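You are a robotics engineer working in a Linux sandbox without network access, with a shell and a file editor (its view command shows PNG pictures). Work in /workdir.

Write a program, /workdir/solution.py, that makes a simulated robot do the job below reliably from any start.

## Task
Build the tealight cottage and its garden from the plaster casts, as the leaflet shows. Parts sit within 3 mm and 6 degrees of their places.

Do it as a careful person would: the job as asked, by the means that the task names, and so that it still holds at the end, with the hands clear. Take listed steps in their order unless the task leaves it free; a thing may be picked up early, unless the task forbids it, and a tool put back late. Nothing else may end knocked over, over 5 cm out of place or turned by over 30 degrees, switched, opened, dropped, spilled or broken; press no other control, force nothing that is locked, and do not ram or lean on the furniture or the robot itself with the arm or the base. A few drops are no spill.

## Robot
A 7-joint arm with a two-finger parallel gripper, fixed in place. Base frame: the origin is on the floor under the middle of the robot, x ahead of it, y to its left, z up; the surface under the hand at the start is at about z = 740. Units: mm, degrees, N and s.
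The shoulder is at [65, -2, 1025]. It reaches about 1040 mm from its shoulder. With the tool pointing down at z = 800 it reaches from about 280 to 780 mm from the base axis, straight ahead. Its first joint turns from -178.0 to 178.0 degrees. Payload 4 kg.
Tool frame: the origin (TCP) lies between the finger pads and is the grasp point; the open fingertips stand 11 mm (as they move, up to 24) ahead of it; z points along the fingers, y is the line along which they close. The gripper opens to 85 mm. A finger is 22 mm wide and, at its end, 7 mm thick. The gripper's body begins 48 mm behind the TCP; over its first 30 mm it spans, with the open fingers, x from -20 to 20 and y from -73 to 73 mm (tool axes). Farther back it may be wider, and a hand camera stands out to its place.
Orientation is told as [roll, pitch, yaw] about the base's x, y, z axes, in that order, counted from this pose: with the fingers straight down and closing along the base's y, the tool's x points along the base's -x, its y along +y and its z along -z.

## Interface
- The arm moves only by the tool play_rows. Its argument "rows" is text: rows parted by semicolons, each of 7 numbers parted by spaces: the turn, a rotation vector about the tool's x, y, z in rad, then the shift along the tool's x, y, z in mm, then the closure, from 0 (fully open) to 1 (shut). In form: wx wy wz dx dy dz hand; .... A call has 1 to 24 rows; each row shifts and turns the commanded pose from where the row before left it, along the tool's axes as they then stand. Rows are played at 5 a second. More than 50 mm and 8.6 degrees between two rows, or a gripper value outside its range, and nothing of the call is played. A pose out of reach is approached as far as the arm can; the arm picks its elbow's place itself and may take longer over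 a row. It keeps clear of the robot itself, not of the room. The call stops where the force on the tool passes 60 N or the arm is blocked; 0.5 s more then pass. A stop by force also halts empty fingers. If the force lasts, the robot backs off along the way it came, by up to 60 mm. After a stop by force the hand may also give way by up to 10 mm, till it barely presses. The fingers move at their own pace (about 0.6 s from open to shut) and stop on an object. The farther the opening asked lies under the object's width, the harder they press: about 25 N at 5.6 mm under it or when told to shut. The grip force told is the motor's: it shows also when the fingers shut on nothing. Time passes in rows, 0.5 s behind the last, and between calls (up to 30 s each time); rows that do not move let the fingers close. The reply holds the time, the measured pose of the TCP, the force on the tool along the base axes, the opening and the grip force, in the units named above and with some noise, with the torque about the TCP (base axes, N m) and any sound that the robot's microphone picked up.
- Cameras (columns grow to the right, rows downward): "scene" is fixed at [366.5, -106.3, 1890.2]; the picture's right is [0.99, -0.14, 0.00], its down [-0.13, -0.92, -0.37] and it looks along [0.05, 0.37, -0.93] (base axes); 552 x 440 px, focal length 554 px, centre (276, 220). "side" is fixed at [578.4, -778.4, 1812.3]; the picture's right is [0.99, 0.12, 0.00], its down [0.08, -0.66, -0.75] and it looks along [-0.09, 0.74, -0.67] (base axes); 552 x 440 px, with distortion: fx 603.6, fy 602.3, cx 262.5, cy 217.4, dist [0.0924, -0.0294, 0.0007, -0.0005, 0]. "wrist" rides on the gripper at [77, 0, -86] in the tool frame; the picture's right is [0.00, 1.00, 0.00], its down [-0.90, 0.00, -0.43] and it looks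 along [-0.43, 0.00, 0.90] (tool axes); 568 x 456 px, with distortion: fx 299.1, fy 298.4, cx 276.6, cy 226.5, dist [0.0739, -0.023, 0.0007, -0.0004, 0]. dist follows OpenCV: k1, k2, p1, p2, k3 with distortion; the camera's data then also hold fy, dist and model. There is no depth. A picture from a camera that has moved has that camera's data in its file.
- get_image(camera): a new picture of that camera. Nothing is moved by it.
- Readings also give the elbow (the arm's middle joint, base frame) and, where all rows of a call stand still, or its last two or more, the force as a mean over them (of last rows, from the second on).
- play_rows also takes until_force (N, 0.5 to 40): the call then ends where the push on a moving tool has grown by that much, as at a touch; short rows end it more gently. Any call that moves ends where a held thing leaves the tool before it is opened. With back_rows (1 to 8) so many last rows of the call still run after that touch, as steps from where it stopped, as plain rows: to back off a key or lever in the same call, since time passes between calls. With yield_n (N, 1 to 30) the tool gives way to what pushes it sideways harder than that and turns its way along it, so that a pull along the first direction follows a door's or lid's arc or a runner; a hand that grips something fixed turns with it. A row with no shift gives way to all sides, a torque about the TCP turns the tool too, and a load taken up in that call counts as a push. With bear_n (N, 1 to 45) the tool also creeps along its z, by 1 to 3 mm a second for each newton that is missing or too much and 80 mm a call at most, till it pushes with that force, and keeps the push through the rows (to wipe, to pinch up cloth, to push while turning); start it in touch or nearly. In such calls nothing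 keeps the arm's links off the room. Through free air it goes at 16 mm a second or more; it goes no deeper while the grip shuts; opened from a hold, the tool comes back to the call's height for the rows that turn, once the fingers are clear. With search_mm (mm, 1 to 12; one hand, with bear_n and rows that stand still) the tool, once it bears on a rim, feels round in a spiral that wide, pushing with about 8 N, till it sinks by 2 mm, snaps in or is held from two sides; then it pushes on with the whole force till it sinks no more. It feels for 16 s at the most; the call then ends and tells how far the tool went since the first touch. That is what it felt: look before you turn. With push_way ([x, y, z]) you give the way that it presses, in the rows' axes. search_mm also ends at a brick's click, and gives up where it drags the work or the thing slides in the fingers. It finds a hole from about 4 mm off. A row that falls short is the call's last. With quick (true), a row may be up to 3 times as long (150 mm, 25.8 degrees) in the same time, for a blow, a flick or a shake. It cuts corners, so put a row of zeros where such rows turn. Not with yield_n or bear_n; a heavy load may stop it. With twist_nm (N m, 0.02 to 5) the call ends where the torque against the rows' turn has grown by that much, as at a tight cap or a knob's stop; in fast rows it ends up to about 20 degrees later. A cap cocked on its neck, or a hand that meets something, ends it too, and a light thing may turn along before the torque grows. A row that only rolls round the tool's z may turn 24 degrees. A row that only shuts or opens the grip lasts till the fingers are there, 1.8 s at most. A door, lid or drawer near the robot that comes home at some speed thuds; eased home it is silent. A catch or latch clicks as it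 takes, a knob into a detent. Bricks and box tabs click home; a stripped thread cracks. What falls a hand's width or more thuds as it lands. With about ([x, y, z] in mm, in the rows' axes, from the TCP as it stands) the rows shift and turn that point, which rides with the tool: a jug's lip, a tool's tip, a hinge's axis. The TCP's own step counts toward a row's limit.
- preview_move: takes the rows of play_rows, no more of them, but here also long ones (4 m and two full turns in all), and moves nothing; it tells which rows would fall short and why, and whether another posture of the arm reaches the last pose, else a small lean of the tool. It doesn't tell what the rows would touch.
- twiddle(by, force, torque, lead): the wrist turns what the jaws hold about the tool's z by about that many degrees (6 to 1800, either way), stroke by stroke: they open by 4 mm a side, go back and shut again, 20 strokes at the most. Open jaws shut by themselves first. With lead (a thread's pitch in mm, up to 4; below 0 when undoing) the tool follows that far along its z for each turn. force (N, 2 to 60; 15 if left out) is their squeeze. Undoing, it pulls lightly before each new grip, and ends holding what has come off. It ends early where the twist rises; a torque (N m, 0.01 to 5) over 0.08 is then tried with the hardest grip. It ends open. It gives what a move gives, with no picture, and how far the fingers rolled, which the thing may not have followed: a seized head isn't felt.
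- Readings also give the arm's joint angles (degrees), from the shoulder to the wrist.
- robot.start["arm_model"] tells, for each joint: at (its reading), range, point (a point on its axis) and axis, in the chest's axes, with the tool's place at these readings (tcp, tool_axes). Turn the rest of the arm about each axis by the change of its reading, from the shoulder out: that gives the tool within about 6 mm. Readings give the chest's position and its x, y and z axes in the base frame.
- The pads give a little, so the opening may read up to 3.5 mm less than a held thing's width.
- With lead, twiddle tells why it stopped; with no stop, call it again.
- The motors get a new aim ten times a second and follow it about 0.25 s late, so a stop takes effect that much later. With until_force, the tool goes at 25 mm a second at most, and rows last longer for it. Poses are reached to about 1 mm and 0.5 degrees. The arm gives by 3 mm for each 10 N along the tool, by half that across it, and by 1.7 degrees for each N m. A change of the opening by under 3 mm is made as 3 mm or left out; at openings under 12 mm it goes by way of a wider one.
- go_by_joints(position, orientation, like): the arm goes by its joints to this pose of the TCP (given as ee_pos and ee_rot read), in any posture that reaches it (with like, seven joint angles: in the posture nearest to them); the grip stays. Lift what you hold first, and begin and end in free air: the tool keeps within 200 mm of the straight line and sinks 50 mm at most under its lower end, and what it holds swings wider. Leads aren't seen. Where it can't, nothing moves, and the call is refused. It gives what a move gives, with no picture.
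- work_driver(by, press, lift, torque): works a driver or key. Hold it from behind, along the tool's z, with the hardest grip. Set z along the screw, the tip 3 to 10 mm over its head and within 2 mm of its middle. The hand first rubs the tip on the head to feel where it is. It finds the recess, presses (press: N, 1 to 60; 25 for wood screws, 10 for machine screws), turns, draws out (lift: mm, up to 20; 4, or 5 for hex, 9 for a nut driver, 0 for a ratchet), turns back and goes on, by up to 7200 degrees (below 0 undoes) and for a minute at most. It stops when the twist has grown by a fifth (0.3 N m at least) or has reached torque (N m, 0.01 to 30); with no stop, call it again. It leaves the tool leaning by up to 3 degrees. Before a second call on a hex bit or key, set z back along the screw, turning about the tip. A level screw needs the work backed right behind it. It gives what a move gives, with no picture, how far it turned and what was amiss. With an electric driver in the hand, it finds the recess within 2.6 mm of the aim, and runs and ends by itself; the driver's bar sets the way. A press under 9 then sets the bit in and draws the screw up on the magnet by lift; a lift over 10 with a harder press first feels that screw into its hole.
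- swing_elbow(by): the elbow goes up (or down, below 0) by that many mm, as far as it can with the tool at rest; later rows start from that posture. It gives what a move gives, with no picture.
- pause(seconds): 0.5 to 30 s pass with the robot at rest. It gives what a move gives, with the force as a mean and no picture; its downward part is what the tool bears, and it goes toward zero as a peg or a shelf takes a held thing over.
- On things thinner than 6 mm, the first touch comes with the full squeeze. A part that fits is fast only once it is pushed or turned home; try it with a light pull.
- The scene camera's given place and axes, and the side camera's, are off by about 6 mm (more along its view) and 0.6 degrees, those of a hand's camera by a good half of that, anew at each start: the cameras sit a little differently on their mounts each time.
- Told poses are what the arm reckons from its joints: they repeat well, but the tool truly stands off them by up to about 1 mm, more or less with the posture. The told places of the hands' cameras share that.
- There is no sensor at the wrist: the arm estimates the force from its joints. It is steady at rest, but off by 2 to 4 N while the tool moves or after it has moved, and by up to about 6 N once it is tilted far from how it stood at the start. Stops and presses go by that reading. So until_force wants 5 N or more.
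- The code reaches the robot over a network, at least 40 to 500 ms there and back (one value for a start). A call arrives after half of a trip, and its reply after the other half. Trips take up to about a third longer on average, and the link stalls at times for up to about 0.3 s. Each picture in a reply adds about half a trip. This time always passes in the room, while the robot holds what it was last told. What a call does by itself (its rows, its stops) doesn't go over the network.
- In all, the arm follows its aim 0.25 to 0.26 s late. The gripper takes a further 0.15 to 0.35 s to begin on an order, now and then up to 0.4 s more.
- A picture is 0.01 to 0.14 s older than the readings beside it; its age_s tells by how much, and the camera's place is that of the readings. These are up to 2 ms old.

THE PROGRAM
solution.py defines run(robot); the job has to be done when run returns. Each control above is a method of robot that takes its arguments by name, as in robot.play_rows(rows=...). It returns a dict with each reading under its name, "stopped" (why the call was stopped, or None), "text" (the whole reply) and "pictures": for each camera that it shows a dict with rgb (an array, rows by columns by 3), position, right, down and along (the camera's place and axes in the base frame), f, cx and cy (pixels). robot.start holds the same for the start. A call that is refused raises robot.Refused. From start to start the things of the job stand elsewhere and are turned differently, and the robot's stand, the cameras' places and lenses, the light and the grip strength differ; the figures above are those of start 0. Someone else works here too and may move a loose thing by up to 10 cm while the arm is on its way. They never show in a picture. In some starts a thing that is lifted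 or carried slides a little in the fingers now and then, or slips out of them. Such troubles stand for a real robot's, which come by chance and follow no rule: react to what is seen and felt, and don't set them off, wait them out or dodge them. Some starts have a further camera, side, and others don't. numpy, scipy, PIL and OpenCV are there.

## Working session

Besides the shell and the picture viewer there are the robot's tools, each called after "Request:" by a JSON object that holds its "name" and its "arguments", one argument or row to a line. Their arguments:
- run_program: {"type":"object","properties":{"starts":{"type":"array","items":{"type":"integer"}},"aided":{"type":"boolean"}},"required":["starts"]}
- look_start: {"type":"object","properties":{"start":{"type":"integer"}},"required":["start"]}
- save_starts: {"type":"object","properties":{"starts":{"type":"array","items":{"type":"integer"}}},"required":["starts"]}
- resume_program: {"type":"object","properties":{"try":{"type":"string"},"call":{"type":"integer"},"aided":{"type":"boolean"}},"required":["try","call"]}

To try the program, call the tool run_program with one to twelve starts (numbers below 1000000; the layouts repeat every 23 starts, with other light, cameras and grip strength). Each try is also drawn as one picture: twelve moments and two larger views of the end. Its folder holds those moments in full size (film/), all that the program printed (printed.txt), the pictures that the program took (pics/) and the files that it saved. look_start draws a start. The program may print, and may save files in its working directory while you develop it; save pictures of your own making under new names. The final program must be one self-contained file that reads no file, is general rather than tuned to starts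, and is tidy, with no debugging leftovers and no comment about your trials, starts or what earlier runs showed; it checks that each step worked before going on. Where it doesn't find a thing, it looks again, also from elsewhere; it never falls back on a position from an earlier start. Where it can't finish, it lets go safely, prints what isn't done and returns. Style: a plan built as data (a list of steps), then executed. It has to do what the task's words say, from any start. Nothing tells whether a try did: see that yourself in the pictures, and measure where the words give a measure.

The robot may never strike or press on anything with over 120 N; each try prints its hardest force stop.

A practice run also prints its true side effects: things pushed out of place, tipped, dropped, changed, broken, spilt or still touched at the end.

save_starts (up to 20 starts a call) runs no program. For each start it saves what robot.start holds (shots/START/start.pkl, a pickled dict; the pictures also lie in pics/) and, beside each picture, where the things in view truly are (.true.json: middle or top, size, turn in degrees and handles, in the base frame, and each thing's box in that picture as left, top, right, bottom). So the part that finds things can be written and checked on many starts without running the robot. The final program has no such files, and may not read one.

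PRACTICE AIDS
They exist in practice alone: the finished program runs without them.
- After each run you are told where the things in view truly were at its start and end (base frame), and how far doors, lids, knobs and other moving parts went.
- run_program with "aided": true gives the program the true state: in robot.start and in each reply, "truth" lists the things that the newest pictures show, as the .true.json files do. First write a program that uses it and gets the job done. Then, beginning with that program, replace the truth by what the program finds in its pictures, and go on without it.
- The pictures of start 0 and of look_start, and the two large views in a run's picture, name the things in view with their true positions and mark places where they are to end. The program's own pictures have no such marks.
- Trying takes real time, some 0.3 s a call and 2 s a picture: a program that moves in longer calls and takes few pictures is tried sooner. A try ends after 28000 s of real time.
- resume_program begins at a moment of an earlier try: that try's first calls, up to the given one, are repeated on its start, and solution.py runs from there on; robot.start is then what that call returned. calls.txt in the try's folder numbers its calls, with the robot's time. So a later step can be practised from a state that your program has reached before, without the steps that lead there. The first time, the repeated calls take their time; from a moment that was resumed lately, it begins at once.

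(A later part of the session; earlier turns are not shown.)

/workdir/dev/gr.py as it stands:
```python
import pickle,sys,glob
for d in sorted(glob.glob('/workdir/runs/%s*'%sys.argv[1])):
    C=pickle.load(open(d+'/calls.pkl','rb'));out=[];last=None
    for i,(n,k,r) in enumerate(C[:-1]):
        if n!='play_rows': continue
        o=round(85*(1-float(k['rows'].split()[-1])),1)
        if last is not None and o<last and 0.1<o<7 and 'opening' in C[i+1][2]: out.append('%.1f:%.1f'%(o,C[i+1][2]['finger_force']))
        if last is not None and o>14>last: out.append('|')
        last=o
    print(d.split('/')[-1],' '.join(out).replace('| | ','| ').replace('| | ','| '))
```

Request:
{"name": "run_program", "arguments": {
  "starts": [62,63,64,65,66,67,68,69,70,71,72,73]
}}

```text
start 62: the program ran to its end; ended at 1338 s after 666 calls; force stops 0; side effects: none; picture: runs/057_start62/film.png
truly, at the start (base frame, mm): garden base middle [387.0, 411.0, 748.0], turned -49.0 degrees; battery tealight middle [536.0, 49.0, 757.0], turned 118.0 degrees; corner post middle [380.0, 628.0, 776.0], turned 158.0 degrees; corner post middle [216.0, 307.0, 776.0], turned -177.0 degrees; corner post middle [78.0, 626.0, 776.0], turned 88.0 degrees; corner post middle [121.0, 710.0, 776.0], turned -154.0 degrees; picket fence middle [108.0, 457.0, 764.0], turned -46.0 degrees; picket fence middle [136.0, 485.0, 764.0], turned -46.0 degrees; side wall middle [165.0, 513.0, 776.0], turned -46.0 degrees; side wall middle [193.0, 541.0, 776.0], turned -46.0 degrees; door wall middle [222.0, 569.0, 776.0], turned -46.0 degrees; window wall middle [251.0, 597.0, 776.0], turned -46.0 degrees; cottage gable middle [3.0, 556.0, 770.0], turned -151.0 degrees; roof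 slab middle [438.0, 140.0, 754.0], turned -39.0 degrees; chimney pot middle [541.0, 172.0, 752.0], turned 105.0 degrees; potted fir middle [338.0, 208.0, 769.0], turned 70.0 degrees
truly, at the end (base frame, mm): garden base middle [387.0, 411.0, 748.0], turned -49.0 degrees; battery tealight middle [405.0, 426.0, 767.0], turned 113.0 degrees; corner post middle [412.0, 368.0, 783.0], turned 41.0 degrees; corner post middle [398.0, 484.0, 783.0], turned -139.0 degrees; corner post middle [349.0, 442.0, 783.0], turned -49.0 degrees; corner post middle [460.0, 410.0, 783.0], turned 131.0 degrees; picket fence middle [365.0, 334.0, 764.0], turned 131.0 degrees; picket fence middle [308.0, 401.0, 764.0], turned 131.0 degrees; side wall middle [435.0, 389.0, 784.0], turned 40.0 degrees; side wall middle [374.0, 463.0, 784.0], turned 41.0 degrees; door wall middle [381.0, 405.0, 784.0], turned -50.0 degrees; window wall middle [429.0, 447.0, 784.0], turned -50.0 degrees; cottage gable middle [436.0, 389.0, 842.0], turned 130.0 degrees; roof slab middle [379.0, 405.0, 842.0], turned -50.0 degrees; chimney pot middle [436.0, 388.0, 873.0], turned 117.0 degrees; potted fir middle [413.0, 330.0, 777.0], turned 21.0 degrees
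front right post: it has shifted in the fingers.
The cottage and its garden are built.
built 20 N 29.3 presses 20

start 63: the program ran to its end; ended at 1443 s after 779 calls; force stops 0; side effects: none; picture: runs/057_start63/film.png
truly, at the start (base frame, mm): garden base middle [452.0, 225.0, 748.0], turned -133.0 degrees; battery tealight middle [669.0, 271.0, 757.0], turned -16.0 degrees; corner post middle [286.0, 450.0, 776.0], turned -14.0 degrees; corner post middle [519.0, 355.0, 776.0], turned -107.0 degrees; corner post middle [600.0, 305.0, 776.0], turned -88.0 degrees; corner post middle [504.0, 482.0, 776.0], turned -29.0 degrees; picket fence middle [282.0, 289.0, 764.0], turned -43.0 degrees; picket fence middle [309.0, 318.0, 764.0], turned -43.0 degrees; side wall middle [336.0, 348.0, 776.0], turned -43.0 degrees; side wall middle [363.0, 377.0, 776.0], turned -43.0 degrees; door wall middle [391.0, 406.0, 776.0], turned -43.0 degrees; window wall middle [418.0, 435.0, 776.0], turned -43.0 degrees; cottage gable middle [233.0, 259.0, 770.0], turned 44.0 degrees; roof slab middle [563.0, 21.0, 754.0], turned 105.0 degrees; chimney pot middle [776.0, 3.0, 752.0], turned 89.0 degrees; potted fir middle [653.0, -88.0, 769.0], turned -14.0 degrees
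truly, at the end (base frame, mm): garden base middle [452.0, 225.0, 748.0], turned -133.0 degrees; battery tealight middle [468.0, 209.0, 767.0], turned -13.0 degrees; corner post middle [412.0, 196.0, 783.0], turned -43.0 degrees; corner post middle [478.0, 267.0, 783.0], turned -133.0 degrees; corner post middle [525.0, 222.0, 783.0], turned 137.0 degrees; corner post middle [459.0, 152.0, 783.0], turned 47.0 degrees; picket fence middle [372.0, 239.0, 764.0], turned 47.0 degrees; picket fence middle [433.0, 303.0, 764.0], turned 47.0 degrees; side wall middle [435.0, 174.0, 784.0], turned 137.0 degrees; side wall middle [502.0, 244.0, 784.0], turned 137.0 degrees; door wall middle [444.0, 231.0, 784.0], turned -133.0 degrees; window wall middle [492.0, 187.0, 784.0], turned -133.0 degrees; cottage gable middle [436.0, 174.0, 842.0], turned 47.0 degrees; roof slab middle [445.0, 233.0, 842.0], turned -133.0 degrees; chimney pot middle [436.0, 174.0, 873.0], turned 90.0 degrees; potted fir middle [375.0, 191.0, 777.0], turned -13.0 degrees
left gable: the arm stopped: stopped in row 8: the held thing left the tool; the commanded pose is now the measured one.
left gable: it has shifted in the fingers.
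ridge: the arm stopped: stopped in row 6: the held thing left the tool; the commanded pose is now the measured one.
The cottage and its garden are built.
built 20 N 21.6 presses 20

start 64: the program ran to its end; ended at 1328 s after 697 calls; force stops 0; side effects: none; picture: runs/057_start64/film.png
truly, at the start (base frame, mm): garden base middle [451.0, 343.0, 748.0], turned -41.0 degrees; battery tealight middle [291.0, 271.0, 757.0], turned -89.0 degrees; corner post middle [351.0, 235.0, 776.0], turned 32.0 degrees; corner post middle [185.0, 565.0, 776.0], turned -1.0 degrees; corner post middle [439.0, 555.0, 776.0], turned -142.0 degrees; corner post middle [138.0, 489.0, 776.0], turned 113.0 degrees; picket fence middle [226.0, 403.0, 764.0], turned -50.0 degrees; picket fence middle [257.0, 429.0, 764.0], turned -50.0 degrees; side wall middle [288.0, 454.0, 776.0], turned -50.0 degrees; side wall middle [319.0, 480.0, 776.0], turned -50.0 degrees; door wall middle [350.0, 505.0, 776.0], turned -50.0 degrees; window wall middle [381.0, 531.0, 776.0], turned -50.0 degrees; cottage gable middle [51.0, 511.0, 770.0], turned 51.0 degrees; roof slab middle [401.0, 145.0, 754.0], turned -14.0 degrees; chimney pot middle [792.0, 78.0, 752.0], turned 7.0 degrees; potted fir middle [770.0, 25.0, 769.0], turned -152.0 degrees
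truly, at the end (base frame, mm): garden base middle [451.0, 343.0, 748.0], turned -41.0 degrees; battery tealight middle [467.0, 361.0, 767.0], turned -86.0 degrees; corner post middle [452.0, 416.0, 783.0], turned -131.0 degrees; corner post middle [409.0, 368.0, 783.0], turned -41.0 degrees; corner post middle [481.0, 304.0, 783.0], turned 48.0 degrees; corner post middle [524.0, 352.0, 783.0], turned 138.0 degrees; picket fence middle [440.0, 264.0, 764.0], turned 139.0 degrees; picket fence middle [374.0, 322.0, 764.0], turned -41.0 degrees; side wall middle [502.0, 328.0, 784.0], turned 49.0 degrees; side wall middle [431.0, 391.0, 784.0], turned -132.0 degrees; door wall middle [445.0, 336.0, 784.0], turned -41.0 degrees; window wall middle [488.0, 384.0, 784.0], turned -41.0 degrees; cottage gable middle [430.0, 392.0, 842.0], turned 139.0 degrees; roof slab middle [444.0, 335.0, 842.0], turned -41.0 degrees; chimney pot middle [503.0, 329.0, 873.0], turned 10.0 degrees; potted fir middle [489.0, 266.0, 777.0], turned 38.0 degrees
The cottage and its garden are built.
built 20 N 33.0 presses 20

start 65: the program ran to its end; ended at 1642 s after 765 calls; force stops 0; side effects: none; picture: runs/057_start65/film.png
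truly, at the start (base frame, mm): garden base middle [353.0, 249.0, 748.0], turned 130.0 degrees; battery tealight middle [706.0, -16.0, 757.0], turned -82.0 degrees; corner post middle [220.0, 555.0, 776.0], turned 167.0 degrees; corner post middle [135.0, 540.0, 776.0], turned 145.0 degrees; corner post middle [51.0, 468.0, 776.0], turned -20.0 degrees; corner post middle [185.0, 695.0, 776.0], turned -150.0 degrees; picket fence middle [204.0, 359.0, 764.0], turned -38.0 degrees; picket fence middle [229.0, 390.0, 764.0], turned -38.0 degrees; side wall middle [253.0, 422.0, 776.0], turned -38.0 degrees; side wall middle [278.0, 453.0, 776.0], turned -38.0 degrees; door wall middle [303.0, 485.0, 776.0], turned -38.0 degrees; window wall middle [327.0, 517.0, 776.0], turned -38.0 degrees; cottage gable middle [451.0, 536.0, 770.0], turned -140.0 degrees; roof slab middle [546.0, 338.0, 754.0], turned -89.0 degrees; chimney pot middle [769.0, 52.0, 752.0], turned -99.0 degrees; potted fir middle [656.0, 127.0, 769.0], turned -127.0 degrees
truly, at the end (base frame, mm): garden base middle [353.0, 249.0, 748.0], turned 130.0 degrees; battery tealight middle [336.0, 235.0, 767.0], turned 44.0 degrees; corner post middle [329.0, 291.0, 783.0], turned -140.0 degrees; corner post middle [280.0, 250.0, 783.0], turned -49.0 degrees; corner post middle [392.0, 218.0, 783.0], turned 131.0 degrees; corner post middle [343.0, 177.0, 783.0], turned 40.0 degrees; picket fence middle [376.0, 326.0, 764.0], turned -50.0 degrees; picket fence middle [433.0, 259.0, 764.0], turned -50.0 degrees; side wall middle [368.0, 197.0, 784.0], turned -140.0 degrees; side wall middle [305.0, 270.0, 784.0], turned 40.0 degrees; door wall middle [361.0, 255.0, 784.0], turned -50.0 degrees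; window wall middle [312.0, 213.0, 784.0], turned -50.0 degrees; cottage gable middle [367.0, 198.0, 842.0], turned 131.0 degrees; roof slab middle [311.0, 212.0, 842.0], turned -49.0 degrees; chimney pot middle [305.0, 271.0, 873.0], turned -101.0 degrees; potted fir middle [429.0, 211.0, 777.0], turned 151.0 degrees
back slab: it has shifted in the fingers.
The cottage and its garden are built.
built 20 N 31.9 presses 20

start 66: the program ran to its end; ended at 1358 s after 655 calls; force stops 0; side effects: none; picture: runs/057_start66/film.png
truly, at the start (base frame, mm): garden base middle [594.0, 180.0, 748.0], turned -89.0 degrees; battery tealight middle [694.0, -245.0, 757.0], turned 27.0 degrees; corner post middle [464.0, 524.0, 776.0], turned -157.0 degrees; corner post middle [521.0, 645.0, 776.0], turned 123.0 degrees; corner post middle [394.0, 184.0, 776.0], turned 150.0 degrees; corner post middle [454.0, 454.0, 776.0], turned 97.0 degrees; picket fence middle [390.0, 362.0, 764.0], turned -92.0 degrees; picket fence middle [430.0, 361.0, 764.0], turned -92.0 degrees; side wall middle [470.0, 359.0, 776.0], turned -92.0 degrees; side wall middle [510.0, 357.0, 776.0], turned -92.0 degrees; door wall middle [550.0, 356.0, 776.0], turned -92.0 degrees; window wall middle [590.0, 354.0, 776.0], turned -92.0 degrees; cottage gable middle [689.0, 404.0, 770.0], turned 72.0 degrees; roof slab middle [611.0, -14.0, 754.0], turned 128.0 degrees; chimney pot middle [617.0, -190.0, 752.0], turned -88.0 degrees; potted fir middle [428.0, -291.0, 769.0], turned -127.0 degrees
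truly, at the end (base frame, mm): garden base middle [594.0, 180.0, 748.0], turned -89.0 degrees; battery tealight middle [618.0, 181.0, 767.0], turned 29.0 degrees; corner post middle [586.0, 132.0, 783.0], turned 1.0 degrees; corner post middle [649.0, 229.0, 783.0], turned -178.0 degrees; corner post middle [650.0, 132.0, 783.0], turned 90.0 degrees; corner post middle [585.0, 228.0, 783.0], turned -90.0 degrees; picket fence middle [528.0, 135.0, 764.0], turned -90.0 degrees; picket fence middle [527.0, 223.0, 764.0], turned 90.0 degrees; side wall middle [617.0, 228.0, 784.0], turned -180.0 degrees; side wall middle [618.0, 132.0, 784.0], turned -180.0 degrees; door wall middle [585.0, 179.0, 784.0], turned -90.0 degrees; window wall middle [650.0, 180.0, 784.0], turned -90.0 degrees; cottage gable middle [618.0, 132.0, 842.0], turned 91.0 degrees; roof slab middle [651.0, 180.0, 842.0], turned 91.0 degrees; chimney pot middle [618.0, 132.0, 873.0], turned -75.0 degrees; potted fir middle [561.0, 258.0, 777.0], turned -134.0 degrees
The cottage and its garden are built.
built 20 N 20.8 presses 20

start 67: the program ran to its end; ended at 1365 s after 801 calls; force stops 0; side effects: none; picture: runs/057_start67/film.png
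truly, at the start (base frame, mm): garden base middle [455.0, 351.0, 748.0], turned -78.0 degrees; battery tealight middle [667.0, 41.0, 757.0], turned -148.0 degrees; corner post middle [251.0, 303.0, 776.0], turned 109.0 degrees; corner post middle [53.0, 508.0, 776.0], turned -154.0 degrees; corner post middle [136.0, 653.0, 776.0], turned 148.0 degrees; corner post middle [260.0, 728.0, 776.0], turned -173.0 degrees; picket fence middle [172.0, 376.0, 764.0], turned -41.0 degrees; picket fence middle [199.0, 406.0, 764.0], turned -41.0 degrees; side wall middle [225.0, 436.0, 776.0], turned -41.0 degrees; side wall middle [252.0, 466.0, 776.0], turned -41.0 degrees; door wall middle [278.0, 496.0, 776.0], turned -41.0 degrees; window wall middle [305.0, 526.0, 776.0], turned -41.0 degrees; cottage gable middle [106.0, 530.0, 770.0], turned -116.0 degrees; roof slab middle [690.0, 164.0, 754.0], turned -50.0 degrees; chimney pot middle [444.0, 83.0, 752.0], turned -160.0 degrees; potted fir middle [566.0, 24.0, 769.0], turned 134.0 degrees
truly, at the end (base frame, mm): garden base middle [455.0, 351.0, 748.0], turned -78.0 degrees; battery tealight middle [478.0, 356.0, 767.0], turned -152.0 degrees; corner post middle [519.0, 315.0, 783.0], turned 101.0 degrees; corner post middle [456.0, 302.0, 783.0], turned 12.0 degrees; corner post middle [436.0, 396.0, 783.0], turned -78.0 degrees; corner post middle [499.0, 409.0, 783.0], turned -168.0 degrees; picket fence middle [399.0, 294.0, 764.0], turned 102.0 degrees; picket fence middle [381.0, 380.0, 764.0], turned 102.0 degrees; side wall middle [488.0, 309.0, 784.0], turned -168.0 degrees; side wall middle [468.0, 403.0, 784.0], turned -169.0 degrees; door wall middle [447.0, 349.0, 784.0], turned 102.0 degrees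; window wall middle [510.0, 362.0, 784.0], turned 102.0 degrees; cottage gable middle [488.0, 309.0, 842.0], turned -78.0 degrees; roof slab middle [445.0, 349.0, 842.0], turned -78.0 degrees; chimney pot middle [489.0, 309.0, 873.0], turned -163.0 degrees; potted fir middle [407.0, 421.0, 777.0], turned 145.0 degrees
The cottage and its garden are built.
built 20 N 35.5 presses 20

start 68: the program ran to its end; ended at 1481 s after 781 calls; force stops 0; side effects: ct fence0 broken; picture: runs/057_start68/film.png
truly, at the start (base frame, mm): garden base middle [441.0, 295.0, 748.0], turned -70.0 degrees; battery tealight middle [599.0, 168.0, 757.0], turned 50.0 degrees; corner post middle [487.0, 544.0, 776.0], turned -12.0 degrees; corner post middle [150.0, 698.0, 776.0], turned -22.0 degrees; corner post middle [466.0, 501.0, 776.0], turned -65.0 degrees; corner post middle [166.0, 535.0, 776.0], turned 173.0 degrees; picket fence middle [184.0, 346.0, 764.0], turned -40.0 degrees; picket fence middle [210.0, 376.0, 764.0], turned -40.0 degrees; side wall middle [236.0, 407.0, 776.0], turned -40.0 degrees; side wall middle [262.0, 437.0, 776.0], turned -40.0 degrees; door wall middle [288.0, 468.0, 776.0], turned -40.0 degrees; window wall middle [314.0, 498.0, 776.0], turned -40.0 degrees; cottage gable middle [68.0, 509.0, 770.0], turned 131.0 degrees; roof slab middle [710.0, -68.0, 754.0], turned -139.0 degrees; chimney pot middle [865.0, 94.0, 752.0], turned 148.0 degrees; potted fir middle [637.0, -27.0, 769.0], turned 102.0 degrees
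truly, at the end (base frame, mm): garden base middle [441.0, 295.0, 748.0], turned -70.0 degrees; battery tealight middle [463.0, 303.0, 767.0], turned 55.0 degrees; corner post middle [509.0, 269.0, 783.0], turned 110.0 degrees; corner post middle [477.0, 359.0, 783.0], turned -160.0 degrees; corner post middle [449.0, 247.0, 783.0], turned 19.0 degrees; corner post middle [417.0, 338.0, 783.0], turned -71.0 degrees; picket fence middle [391.0, -10359.0, -59984.0], turned -39.0 degrees; picket fence middle [363.0, 313.0, 764.0], turned 110.0 degrees; side wall middle [480.0, 258.0, 784.0], turned 19.0 degrees; side wall middle [446.0, 348.0, 784.0], turned -160.0 degrees; door wall middle [433.0, 293.0, 784.0], turned -70.0 degrees; window wall middle [493.0, 314.0, 784.0], turned 110.0 degrees; cottage gable middle [447.0, 348.0, 842.0], turned 110.0 degrees; roof slab middle [495.0, 315.0, 842.0], turned 110.0 degrees; chimney pot middle [479.0, 258.0, 873.0], turned 138.0 degrees; potted fir middle [637.0, -27.0, 769.0], turned 102.0 degrees
right fence: it does not sit in its place.
Looking again: no fence in sight.
Looking again: no fence in sight.
Looking again: no fence in sight.
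Stopping: the right fence could not be set.
Not done: right fence, left fir.
built 17 N 30.7 presses 18

start 69: the program ran to its end; ended at 1520 s after 829 calls; force stops 0; side effects: none; picture: runs/057_start69/film.png
truly, at the start (base frame, mm): garden base middle [398.0, 271.0, 748.0], turned -106.0 degrees; battery tealight middle [620.0, 233.0, 757.0], turned -88.0 degrees; corner post middle [326.0, 112.0, 776.0], turned -40.0 degrees; corner post middle [250.0, 188.0, 776.0], turned 152.0 degrees; corner post middle [526.0, 398.0, 776.0], turned -84.0 degrees; corner post middle [74.0, 480.0, 776.0], turned 148.0 degrees; picket fence middle [180.0, 322.0, 764.0], turned -45.0 degrees; picket fence middle [209.0, 350.0, 764.0], turned -45.0 degrees; side wall middle [237.0, 378.0, 776.0], turned -45.0 degrees; side wall middle [265.0, 407.0, 776.0], turned -45.0 degrees; door wall middle [293.0, 435.0, 776.0], turned -45.0 degrees; window wall middle [322.0, 463.0, 776.0], turned -45.0 degrees; cottage gable middle [-9.0, 564.0, 770.0], turned -60.0 degrees; roof slab middle [801.0, 61.0, 754.0], turned -47.0 degrees; chimney pot middle [569.0, 205.0, 752.0], turned -111.0 degrees; potted fir middle [576.0, 1.0, 769.0], turned -29.0 degrees
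truly, at the end (base frame, mm): garden base middle [398.0, 271.0, 748.0], turned -106.0 degrees; battery tealight middle [420.0, 265.0, 767.0], turned -89.0 degrees; corner post middle [437.0, 209.0, 783.0], turned 73.0 degrees; corner post middle [464.0, 302.0, 783.0], turned 164.0 degrees; corner post middle [402.0, 319.0, 783.0], turned -106.0 degrees; corner post middle [376.0, 227.0, 783.0], turned -17.0 degrees; picket fence middle [321.0, 247.0, 764.0], turned 74.0 degrees; picket fence middle [346.0, 331.0, 764.0], turned 74.0 degrees; side wall middle [406.0, 218.0, 784.0], turned -16.0 degrees; side wall middle [434.0, 310.0, 784.0], turned 164.0 degrees; door wall middle [389.0, 273.0, 784.0], turned -106.0 degrees; window wall middle [451.0, 255.0, 784.0], turned 74.0 degrees; cottage gable middle [407.0, 218.0, 842.0], turned -106.0 degrees; roof slab middle [452.0, 255.0, 842.0], turned 74.0 degrees; chimney pot middle [407.0, 218.0, 873.0], turned -110.0 degrees; potted fir middle [344.0, 205.0, 777.0], turned -30.0 degrees
The cottage and its garden are built.
built 20 N 34.0 presses 20

start 70: the program ran to its end; ended at 1355 s after 679 calls; force stops 0; side effects: none; picture: runs/057_start70/film.png
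truly, at the start (base frame, mm): garden base middle [417.0, 394.0, 748.0], turned -124.0 degrees; battery tealight middle [297.0, 272.0, 757.0], turned 37.0 degrees; corner post middle [24.0, 613.0, 776.0], turned 125.0 degrees; corner post middle [361.0, 574.0, 776.0], turned -137.0 degrees; corner post middle [279.0, 322.0, 776.0], turned 62.0 degrees; corner post middle [122.0, 636.0, 776.0], turned 146.0 degrees; picket fence middle [180.0, 392.0, 764.0], turned -45.0 degrees; picket fence middle [209.0, 421.0, 764.0], turned -45.0 degrees; side wall middle [237.0, 449.0, 776.0], turned -45.0 degrees; side wall middle [265.0, 477.0, 776.0], turned -45.0 degrees; door wall middle [293.0, 506.0, 776.0], turned -45.0 degrees; window wall middle [322.0, 534.0, 776.0], turned -45.0 degrees; cottage gable middle [116.0, 529.0, 770.0], turned 85.0 degrees; roof slab middle [458.0, 134.0, 754.0], turned 137.0 degrees; chimney pot middle [629.0, 159.0, 752.0], turned 159.0 degrees; potted fir middle [672.0, 33.0, 769.0], turned 102.0 degrees
truly, at the end (base frame, mm): garden base middle [417.0, 394.0, 748.0], turned -124.0 degrees; battery tealight middle [436.0, 382.0, 767.0], turned 31.0 degrees; corner post middle [489.0, 404.0, 783.0], turned 147.0 degrees; corner post middle [435.0, 439.0, 783.0], turned -123.0 degrees; corner post middle [436.0, 324.0, 783.0], turned 56.0 degrees; corner post middle [382.0, 359.0, 783.0], turned -33.0 degrees; picket fence middle [336.0, 395.0, 764.0], turned 57.0 degrees; picket fence middle [385.0, 468.0, 764.0], turned 56.0 degrees; side wall middle [409.0, 341.0, 784.0], turned -33.0 degrees; side wall middle [462.0, 421.0, 784.0], turned -34.0 degrees; door wall middle [409.0, 399.0, 784.0], turned -124.0 degrees; window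 wall middle [463.0, 364.0, 784.0], turned 56.0 degrees; cottage gable middle [463.0, 422.0, 842.0], turned -124.0 degrees; roof slab middle [408.0, 400.0, 842.0], turned -123.0 degrees; chimney pot middle [462.0, 422.0, 873.0], turned 170.0 degrees; potted fir middle [346.0, 348.0, 777.0], turned 100.0 degrees
tealight: the tealight is not where it was.
The cottage and its garden are built.
built 20 N 32.2 presses 20

start 71: the program ran to its end; ended at 1528 s after 765 calls; force stops 0; side effects: none; picture: runs/057_start71/film.png
truly, at the start (base frame, mm): garden base middle [481.0, -57.0, 748.0], turned -93.0 degrees; battery tealight middle [708.0, -441.0, 757.0], turned -3.0 degrees; corner post middle [619.0, 311.0, 776.0], turned -164.0 degrees; corner post middle [375.0, 259.0, 776.0], turned 58.0 degrees; corner post middle [372.0, 451.0, 776.0], turned -170.0 degrees; corner post middle [647.0, -3.0, 776.0], turned 59.0 degrees; picket fence middle [394.0, 159.0, 764.0], turned -95.0 degrees; picket fence middle [434.0, 155.0, 764.0], turned -95.0 degrees; side wall middle [474.0, 151.0, 776.0], turned -95.0 degrees; side wall middle [514.0, 148.0, 776.0], turned -95.0 degrees; door wall middle [554.0, 144.0, 776.0], turned -95.0 degrees; window wall middle [594.0, 140.0, 776.0], turned -95.0 degrees; cottage gable middle [485.0, 308.0, 770.0], turned 167.0 degrees; roof slab middle [399.0, -376.0, 754.0], turned -129.0 degrees; chimney pot middle [607.0, -170.0, 752.0], turned 168.0 degrees; potted fir middle [729.0, -293.0, 769.0], turned -111.0 degrees
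truly, at the end (base frame, mm): garden base middle [481.0, -57.0, 748.0], turned -93.0 degrees; battery tealight middle [504.0, -57.0, 767.0], turned 130.0 degrees; corner post middle [538.0, -11.0, 783.0], turned 177.0 degrees; corner post middle [474.0, -8.0, 783.0], turned -93.0 degrees; corner post middle [469.0, -104.0, 783.0], turned -3.0 degrees; corner post middle [533.0, -107.0, 783.0], turned 87.0 degrees; picket fence middle [411.0, -97.0, 764.0], turned 87.0 degrees; picket fence middle [416.0, -9.0, 764.0], turned -93.0 degrees; side wall middle [501.0, -106.0, 784.0], turned 177.0 degrees; side wall middle [506.0, -10.0, 784.0], turned -3.0 degrees; door wall middle [472.0, -56.0, 784.0], turned -93.0 degrees; window wall middle [536.0, -59.0, 784.0], turned -93.0 degrees; cottage gable middle [506.0, -10.0, 842.0], turned 87.0 degrees; roof slab middle [470.0, -56.0, 842.0], turned -93.0 degrees; chimney pot middle [506.0, -10.0, 873.0], turned 164.0 degrees; potted fir middle [444.0, -133.0, 777.0], turned -54.0 degrees
left gable: the arm stopped: stopped in row 15: the held thing left the tool; the commanded pose is now the measured one.
right gable: the gable is not where it was.
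The cottage and its garden are built.
built 20 N 20.2 presses 20

start 72: the program ran to its end; ended at 1414 s after 695 calls; force stops 0; side effects: none; picture: runs/057_start72/film.png
truly, at the start (base frame, mm): garden base middle [476.0, 466.0, 748.0], turned -44.0 degrees; battery tealight middle [857.0, 176.0, 757.0], turned 168.0 degrees; corner post middle [74.0, 611.0, 776.0], turned -146.0 degrees; corner post middle [344.0, 281.0, 776.0], turned 151.0 degrees; corner post middle [257.0, 378.0, 776.0], turned -31.0 degrees; corner post middle [214.0, 703.0, 776.0], turned 115.0 degrees; picket fence middle [182.0, 455.0, 764.0], turned -48.0 degrees; picket fence middle [212.0, 481.0, 764.0], turned -48.0 degrees; side wall middle [242.0, 508.0, 776.0], turned -48.0 degrees; side wall middle [272.0, 535.0, 776.0], turned -48.0 degrees; door wall middle [302.0, 561.0, 776.0], turned -48.0 degrees; window wall middle [332.0, 588.0, 776.0], turned -48.0 degrees; cottage gable middle [324.0, 743.0, 770.0], turned 87.0 degrees; roof slab middle [639.0, 271.0, 754.0], turned 163.0 degrees; chimney pot middle [444.0, 235.0, 752.0], turned -47.0 degrees; potted fir middle [375.0, 383.0, 769.0], turned 21.0 degrees
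truly, at the end (base frame, mm): garden base middle [476.0, 466.0, 748.0], turned -44.0 degrees; battery tealight middle [492.0, 482.0, 767.0], turned 170.0 degrees; corner post middle [504.0, 426.0, 783.0], turned 46.0 degrees; corner post middle [435.0, 492.0, 783.0], turned -43.0 degrees; corner post middle [549.0, 472.0, 783.0], turned 137.0 degrees; corner post middle [479.0, 539.0, 783.0], turned -134.0 degrees; picket fence middle [461.0, 386.0, 764.0], turned -44.0 degrees; picket fence middle [398.0, 448.0, 764.0], turned -44.0 degrees; side wall middle [457.0, 516.0, 784.0], turned 46.0 degrees; side wall middle [527.0, 450.0, 784.0], turned -134.0 degrees; door wall middle [470.0, 459.0, 784.0], turned -43.0 degrees; window wall middle [514.0, 505.0, 784.0], turned -44.0 degrees; cottage gable middle [527.0, 449.0, 842.0], turned 137.0 degrees; roof slab middle [469.0, 458.0, 842.0], turned -43.0 degrees; chimney pot middle [527.0, 450.0, 873.0], turned -44.0 degrees; potted fir middle [396.0, 496.0, 777.0], turned 110.0 degrees
The cottage and its garden are built.
built 20 N 31.5 presses 20

start 73: the program ran to its end; ended at 1237 s after 711 calls; force stops 0; side effects: none; picture: runs/057_start73/film.png
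truly, at the start (base frame, mm): garden base middle [465.0, 303.0, 748.0], turned -52.0 degrees; battery tealight middle [806.0, 150.0, 757.0], turned -179.0 degrees; corner post middle [244.0, 695.0, 776.0], turned -8.0 degrees; corner post middle [187.0, 514.0, 776.0], turned -107.0 degrees; corner post middle [368.0, 215.0, 776.0], turned -104.0 degrees; corner post middle [479.0, 517.0, 776.0], turned 118.0 degrees; picket fence middle [231.0, 370.0, 764.0], turned -47.0 degrees; picket fence middle [260.0, 397.0, 764.0], turned -47.0 degrees; side wall middle [290.0, 425.0, 776.0], turned -47.0 degrees; side wall middle [319.0, 452.0, 776.0], turned -47.0 degrees; door wall middle [348.0, 479.0, 776.0], turned -47.0 degrees; window wall middle [378.0, 506.0, 776.0], turned -47.0 degrees; cottage gable middle [258.0, 596.0, 770.0], turned 143.0 degrees; roof slab middle [499.0, 56.0, 754.0], turned 144.0 degrees; chimney pot middle [665.0, -63.0, 752.0], turned 149.0 degrees; potted fir middle [661.0, 251.0, 769.0], turned -31.0 degrees
truly, at the end (base frame, mm): garden base middle [465.0, 303.0, 748.0], turned -52.0 degrees; battery tealight middle [484.0, 317.0, 767.0], turned -66.0 degrees; corner post middle [479.0, 374.0, 783.0], turned -141.0 degrees; corner post middle [488.0, 259.0, 783.0], turned 39.0 degrees; corner post middle [538.0, 299.0, 783.0], turned 128.0 degrees; corner post middle [428.0, 335.0, 783.0], turned -52.0 degrees; picket fence middle [440.0, 226.0, 764.0], turned 128.0 degrees; picket fence middle [385.0, 296.0, 764.0], turned -52.0 degrees; side wall middle [513.0, 279.0, 784.0], turned -141.0 degrees; side wall middle [454.0, 354.0, 784.0], turned 38.0 degrees; door wall middle [458.0, 297.0, 784.0], turned -52.0 degrees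; window wall middle [508.0, 336.0, 784.0], turned -52.0 degrees; cottage gable middle [514.0, 279.0, 842.0], turned 128.0 degrees; roof slab middle [457.0, 296.0, 842.0], turned -52.0 degrees; chimney pot middle [454.0, 354.0, 873.0], turned 144.0 degrees; potted fir middle [488.0, 221.0, 777.0], turned 141.0 degrees
The cottage and its garden are built.
built 20 N 30.9 presses 21
```

```bash
cd /workdir && python3 dev/gr.py 057 | cut -c1-330; grep -n "STEP left fence" -A75 runs/057_start68/trace.txt | grep -v "base \|slot " | cut -c1-150 | head -62
```

```text
057_start62 | 6.5:0.1 3.3:31.2 | 6.5:1.3 3.3:32.8 | 6.5:0.6 3.3:32.2 | 6.5:0.8 3.3:31.1 | 5.6:3.9 2.5:37.2 |
057_start63 | 6.5:0.4 3.3:21.8 | 6.5:1.1 3.3:15.1 | 6.5:0.0 3.3:24.3 | 6.5:0.8 3.3:16.1 | |
057_start64 | 6.5:0.9 3.3:37.7 | 6.5:3.2 6.5:5.6 6.5:4.1 6.5:2.7 6.5:4.7 6.5:4.8 6.5:3.4 6.5:2.7 6.5:2.0 3.3:35.4 | 6.5:2.1 3.3:35.6 | 6.5:0.5 3.3:33.0 | |
057_start65 | 6.5:0.0 6.5:0.6 3.3:32.9 | 6.5:1.3 3.3:33.2 | 6.5:3.4 6.5:2.8 6.5:4.7 6.5:0.1 6.5:1.5 3.3:33.2 | 6.5:3.0 6.5:0.1 6.5:0.0 6.5:0.8 3.3:32.0 | |
057_start66 | 6.5:0.0 3.3:23.4 | 6.5:0.3 3.3:21.6 | 6.5:0.5 3.3:21.3 | 6.5:0.0 3.3:20.6 | |
057_start67 | 6.5:0.3 6.5:3.8 6.5:4.6 6.5:0.1 6.5:4.6 6.5:0.2 6.5:1.1 3.3:19.7 | 6.5:0.1 6.5:4.0 6.5:0.1 6.5:0.2 6.5:2.3 6.5:2.2 6.5:3.6 6.5:4.6 6.5:4.9 6.5:3.7 6.5:2.3 6.5:5.1 6.5:2.9 6.5:0.0 6.5:5.8 6.5:0.1 3.3:39.1 | 6.5:2.3 6.5:2.8 6.5:2.8 6.5:5.4 6.5:0.0 6.5:2.0 3.3:35.9 | 6.5:2.4 6.5:3.6 6.5:0.0 6.5:0.1 6.5:1.2 3.3:18.7 | 
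057_start68 | 6.5:0.8 3.3:30.7 | 6.5:1.7 3.3:31.6 | 6.5:1.2 3.3:31.6 | 6.5:1.1 3.3:30.3 | 5.6:2.7 2.5:37.3 |
057_start69 | 6.5:0.1 6.5:2.9 6.5:0.1 6.5:0.5 3.3:33.9 | 6.5:4.3 6.5:0.1 6.5:0.1 6.5:0.9 3.3:19.4 | 6.5:0.0 6.5:0.1 6.5:0.0 6.4:3.0 6.5:3.0 6.5:5.1 6.5:4.3 6.5:0.1 6.5:0.0 6.5:0.3 6.4:2.0 3.3:34.7 | 6.5:2.2 6.5:3.2 6.5:0.0 6.5:0.2 6.5:2.9 6.5:0.1 6.5:0.2 6.5:4.0 6.5:0.1 6.5:2.5 6.5:2.9 6.5:0.1 6.5:1.6 3.3:33.4 | |
057_start70 | 6.5:0.7 3.3:33.1 | 6.5:1.9 3.3:32.7 | 6.5:0.4 6.5:1.3 3.3:32.7 | 6.5:3.4 6.5:0.5 3.3:31.3 | |
057_start71 | 6.5:0.5 3.3:15.7 | 6.5:0.4 3.3:22.1 | 6.5:0.4 3.3:15.1 | 6.5:0.0 3.3:23.5 | 5.5:0.3 2.4:14.1 | 5.6:1.4 2.5:25.7 | 5.6:0.2 2.5:15.1 |
057_start72 | 6.5:0.0 6.5:0.1 6.5:0.1 6.4:0.2 6.4:2.4 6.5:0.1 6.5:0.0 6.5:0.0 6.4:1.1 3.3:19.8 | 6.5:1.0 3.3:36.2 | 6.5:0.8 3.3:35.8 | 6.5:1.8 3.3:18.7 | |
057_start73 | 6.5:0.2 3.3:32.1 | 6.5:1.6 3.3:33.2 | 6.5:1.7 3.3:33.3 | 6.5:1.1 3.3:32.3 | 5.6:2.0 2.5:38.2 | 5.6:0.0 2.5:38.4 |
479:STEP left fence @528
480-[226/159] pin fence 0.73 [55.] [ 0.5 -0.3  0.   0.   0.   0.1]
481-grasp True 2.8 56 lean 0 0 tips 0 0
482-[227/160] between 0.74 [0.05 0.16 0.06 0.   0.   0.15] [ 0.07  0.11 -0.51  0.05  0.8  -0.1 ]
483-opening 56.1 18.7 [-1.2 -0.8  0.4]
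484-[228/161] hold 0.67 [0.83 0.69 0.59] [0. 0. 0.] [ 0.18  0.11 -0.01  0.06  0.08 -0.05]
485-elbow 22 4
486-[229/162] hold 0.78 [0.98 0.84 0.7 ] [0. 0. 0.] [ 0.27 -0.1  -0.01 -0.01 -0.01  0.04]
488-miss [ 1.09 -1.87 13.89] [0.22 0.01 0.29] stray 2.18
489-[230/163] hold 0.69 [0.88 0.71 0.66] [0. 0. 0.] [0.21 0.2  0.04 0.05 0.04 0.05]
491-miss [-0.42  0.32 -0.54] [-1.02 -1.03 -0.21] stray 0.52
492-[231/164] hold 0.75 [0.93 0.74 0.71] [0. 0. 0.] [ 0.19  0.11  0.03  0.02  0.1  -0.07]
494-miss [ 0.   -0.04  0.41] [-0.47 -0.41 -0.12] stray 0.08
495-pressed - [ 2.2  1.  -0.6] [ 0.67 -0.29  0.71] depth 7.8
497-[232/165] verify left fence 0.71 [ 0.53 -0.28  0.04  0.39 -0.13 -0.07] [ 55.  -1. -44. -37.] 1
498-STEP right fence @557
499-[233/166] pin fence 0.76 [28.] [ 0.3 -0.6  0.  -0.   0.   0.2]
500-grasp True 3.2 6 lean 30 30 tips 0 0
501-[234/167] between 0.59 [ 0.33 -0.31  0.03 -0.    0.    0.19] [ 0.14 -1.09 -0.05 -1.68 -0.62 -0.85]
502-SOUND @569 heard: crash
503-opening 6.3 37.3 [ 2.9 -0.7 -0.1]
504-[235/168] hold 0.6 [0.73 0.66 0.54] [0. 0. 0.] [ 0.08 -0.05  0.1  -0.01  0.01  0.02]
505-elbow 25 5
506-[236/169] hold 0.62 [0.8  0.73 0.55] [0. 0. 0.] [ 0.11 -0.19  0.13 -0.04 -0.    0.07]
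508-miss [ 1.25 -0.47 14.01] [-0.15  0.36 -0.27] stray 1.35
509-[237/170] hold 0.47 [0.59 0.53 0.42] [0. 0. 0.] [ 0.06 -0.01  0.07 -0.01  0.    0.  ]
511-miss [ 0.05 -0.21  0.29] [0.18 0.02 0.06] stray 0.23
512-[238/171] hold 0.58 [0.71 0.54 0.4 ] [0. 0. 0.] [ 0.02 -0.01  0.03 -0.01  0.    0.  ]
514-miss [ 0.24 -0.08  0.5 ] [0.15 0.08 0.01] stray 0.26
515-pressed - [1.1 1.  3.4] [-0.39  0.19  0.42] depth 7.8
517-elbow 11 5
518-elbow 10 5
519-[239/174] verify right fence 0.38 [-0.24 -0.2   0.32 -0.96  0.29 -0.17] [-34. -53. -62. -53.] 3
520-TROUBLE it does not sit in its place T0 @595
521-elbow 18 4
523-elbow 8 5
536-[240/193] verify right fence 0.34 [-0.15 -0.9  -1.74  0.09  0.1  -0.03] [-31. -66. -85. -68.] 3
537-elbow 12 5
538-elbow 11 5
539-fallen fence 0.48 12 [0.35] [392.5 229.1 754.8] [ 0.    0.05 -1.  ]
540-fallen fence 0.42 -15 [0.37] [392.1 230.8 759.9] [0.07 0.08 0.99]
541-fallen fence 0.51 20 [0.3] [391.7 229.8 754.5] [-0.02 -0.02 -1.  ]
542-fallen fence 0.38 -31 [0.38] [392.7 230.1 759.5] [-0.14 -0.11  0.98]
543-fallen fence 0.36 -34 [0.36] [393.6 229.5 756.4] [-0.02 -0.11  0.99]
544-fallen fence 0.38 -21 [0.34] [391.5 232.6 758.9] [ 0.01 -0.08  1.  ]
545-fallen fence 0.41 -14 [0.02] [392.9 229.7 756. ] [-0.17 -0.11  0.98]
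546-fallen fence 0.41 -9 [0.38] [392.6 230.7 757. ] [ 0.1  -0.1  -0.99]
547-fallen fence 0.46 -5 [0.33] [390.  241.2 756.4] [ 0.06  0.12 -0.99]
548-fallen fence 0.43 -7 [0.23] [391.8 236.2 755.2] [-0.13 -0.14 -0.98]
549-fallen fence 0.35 -56 [0.35] [391.8 230.9 765.4] [-0.    0.14  0.99]
550-fallen fence 0.41 -25 [0.26] [394.6 230.2 757.5] [-0.    0.52 -0.86]
551-stock 6 [('fir', 638.0, -30.0, 0), ('fir', 614.0, 102.0, 0)]
552-elbow 10 5
553-elbow 16 5
```

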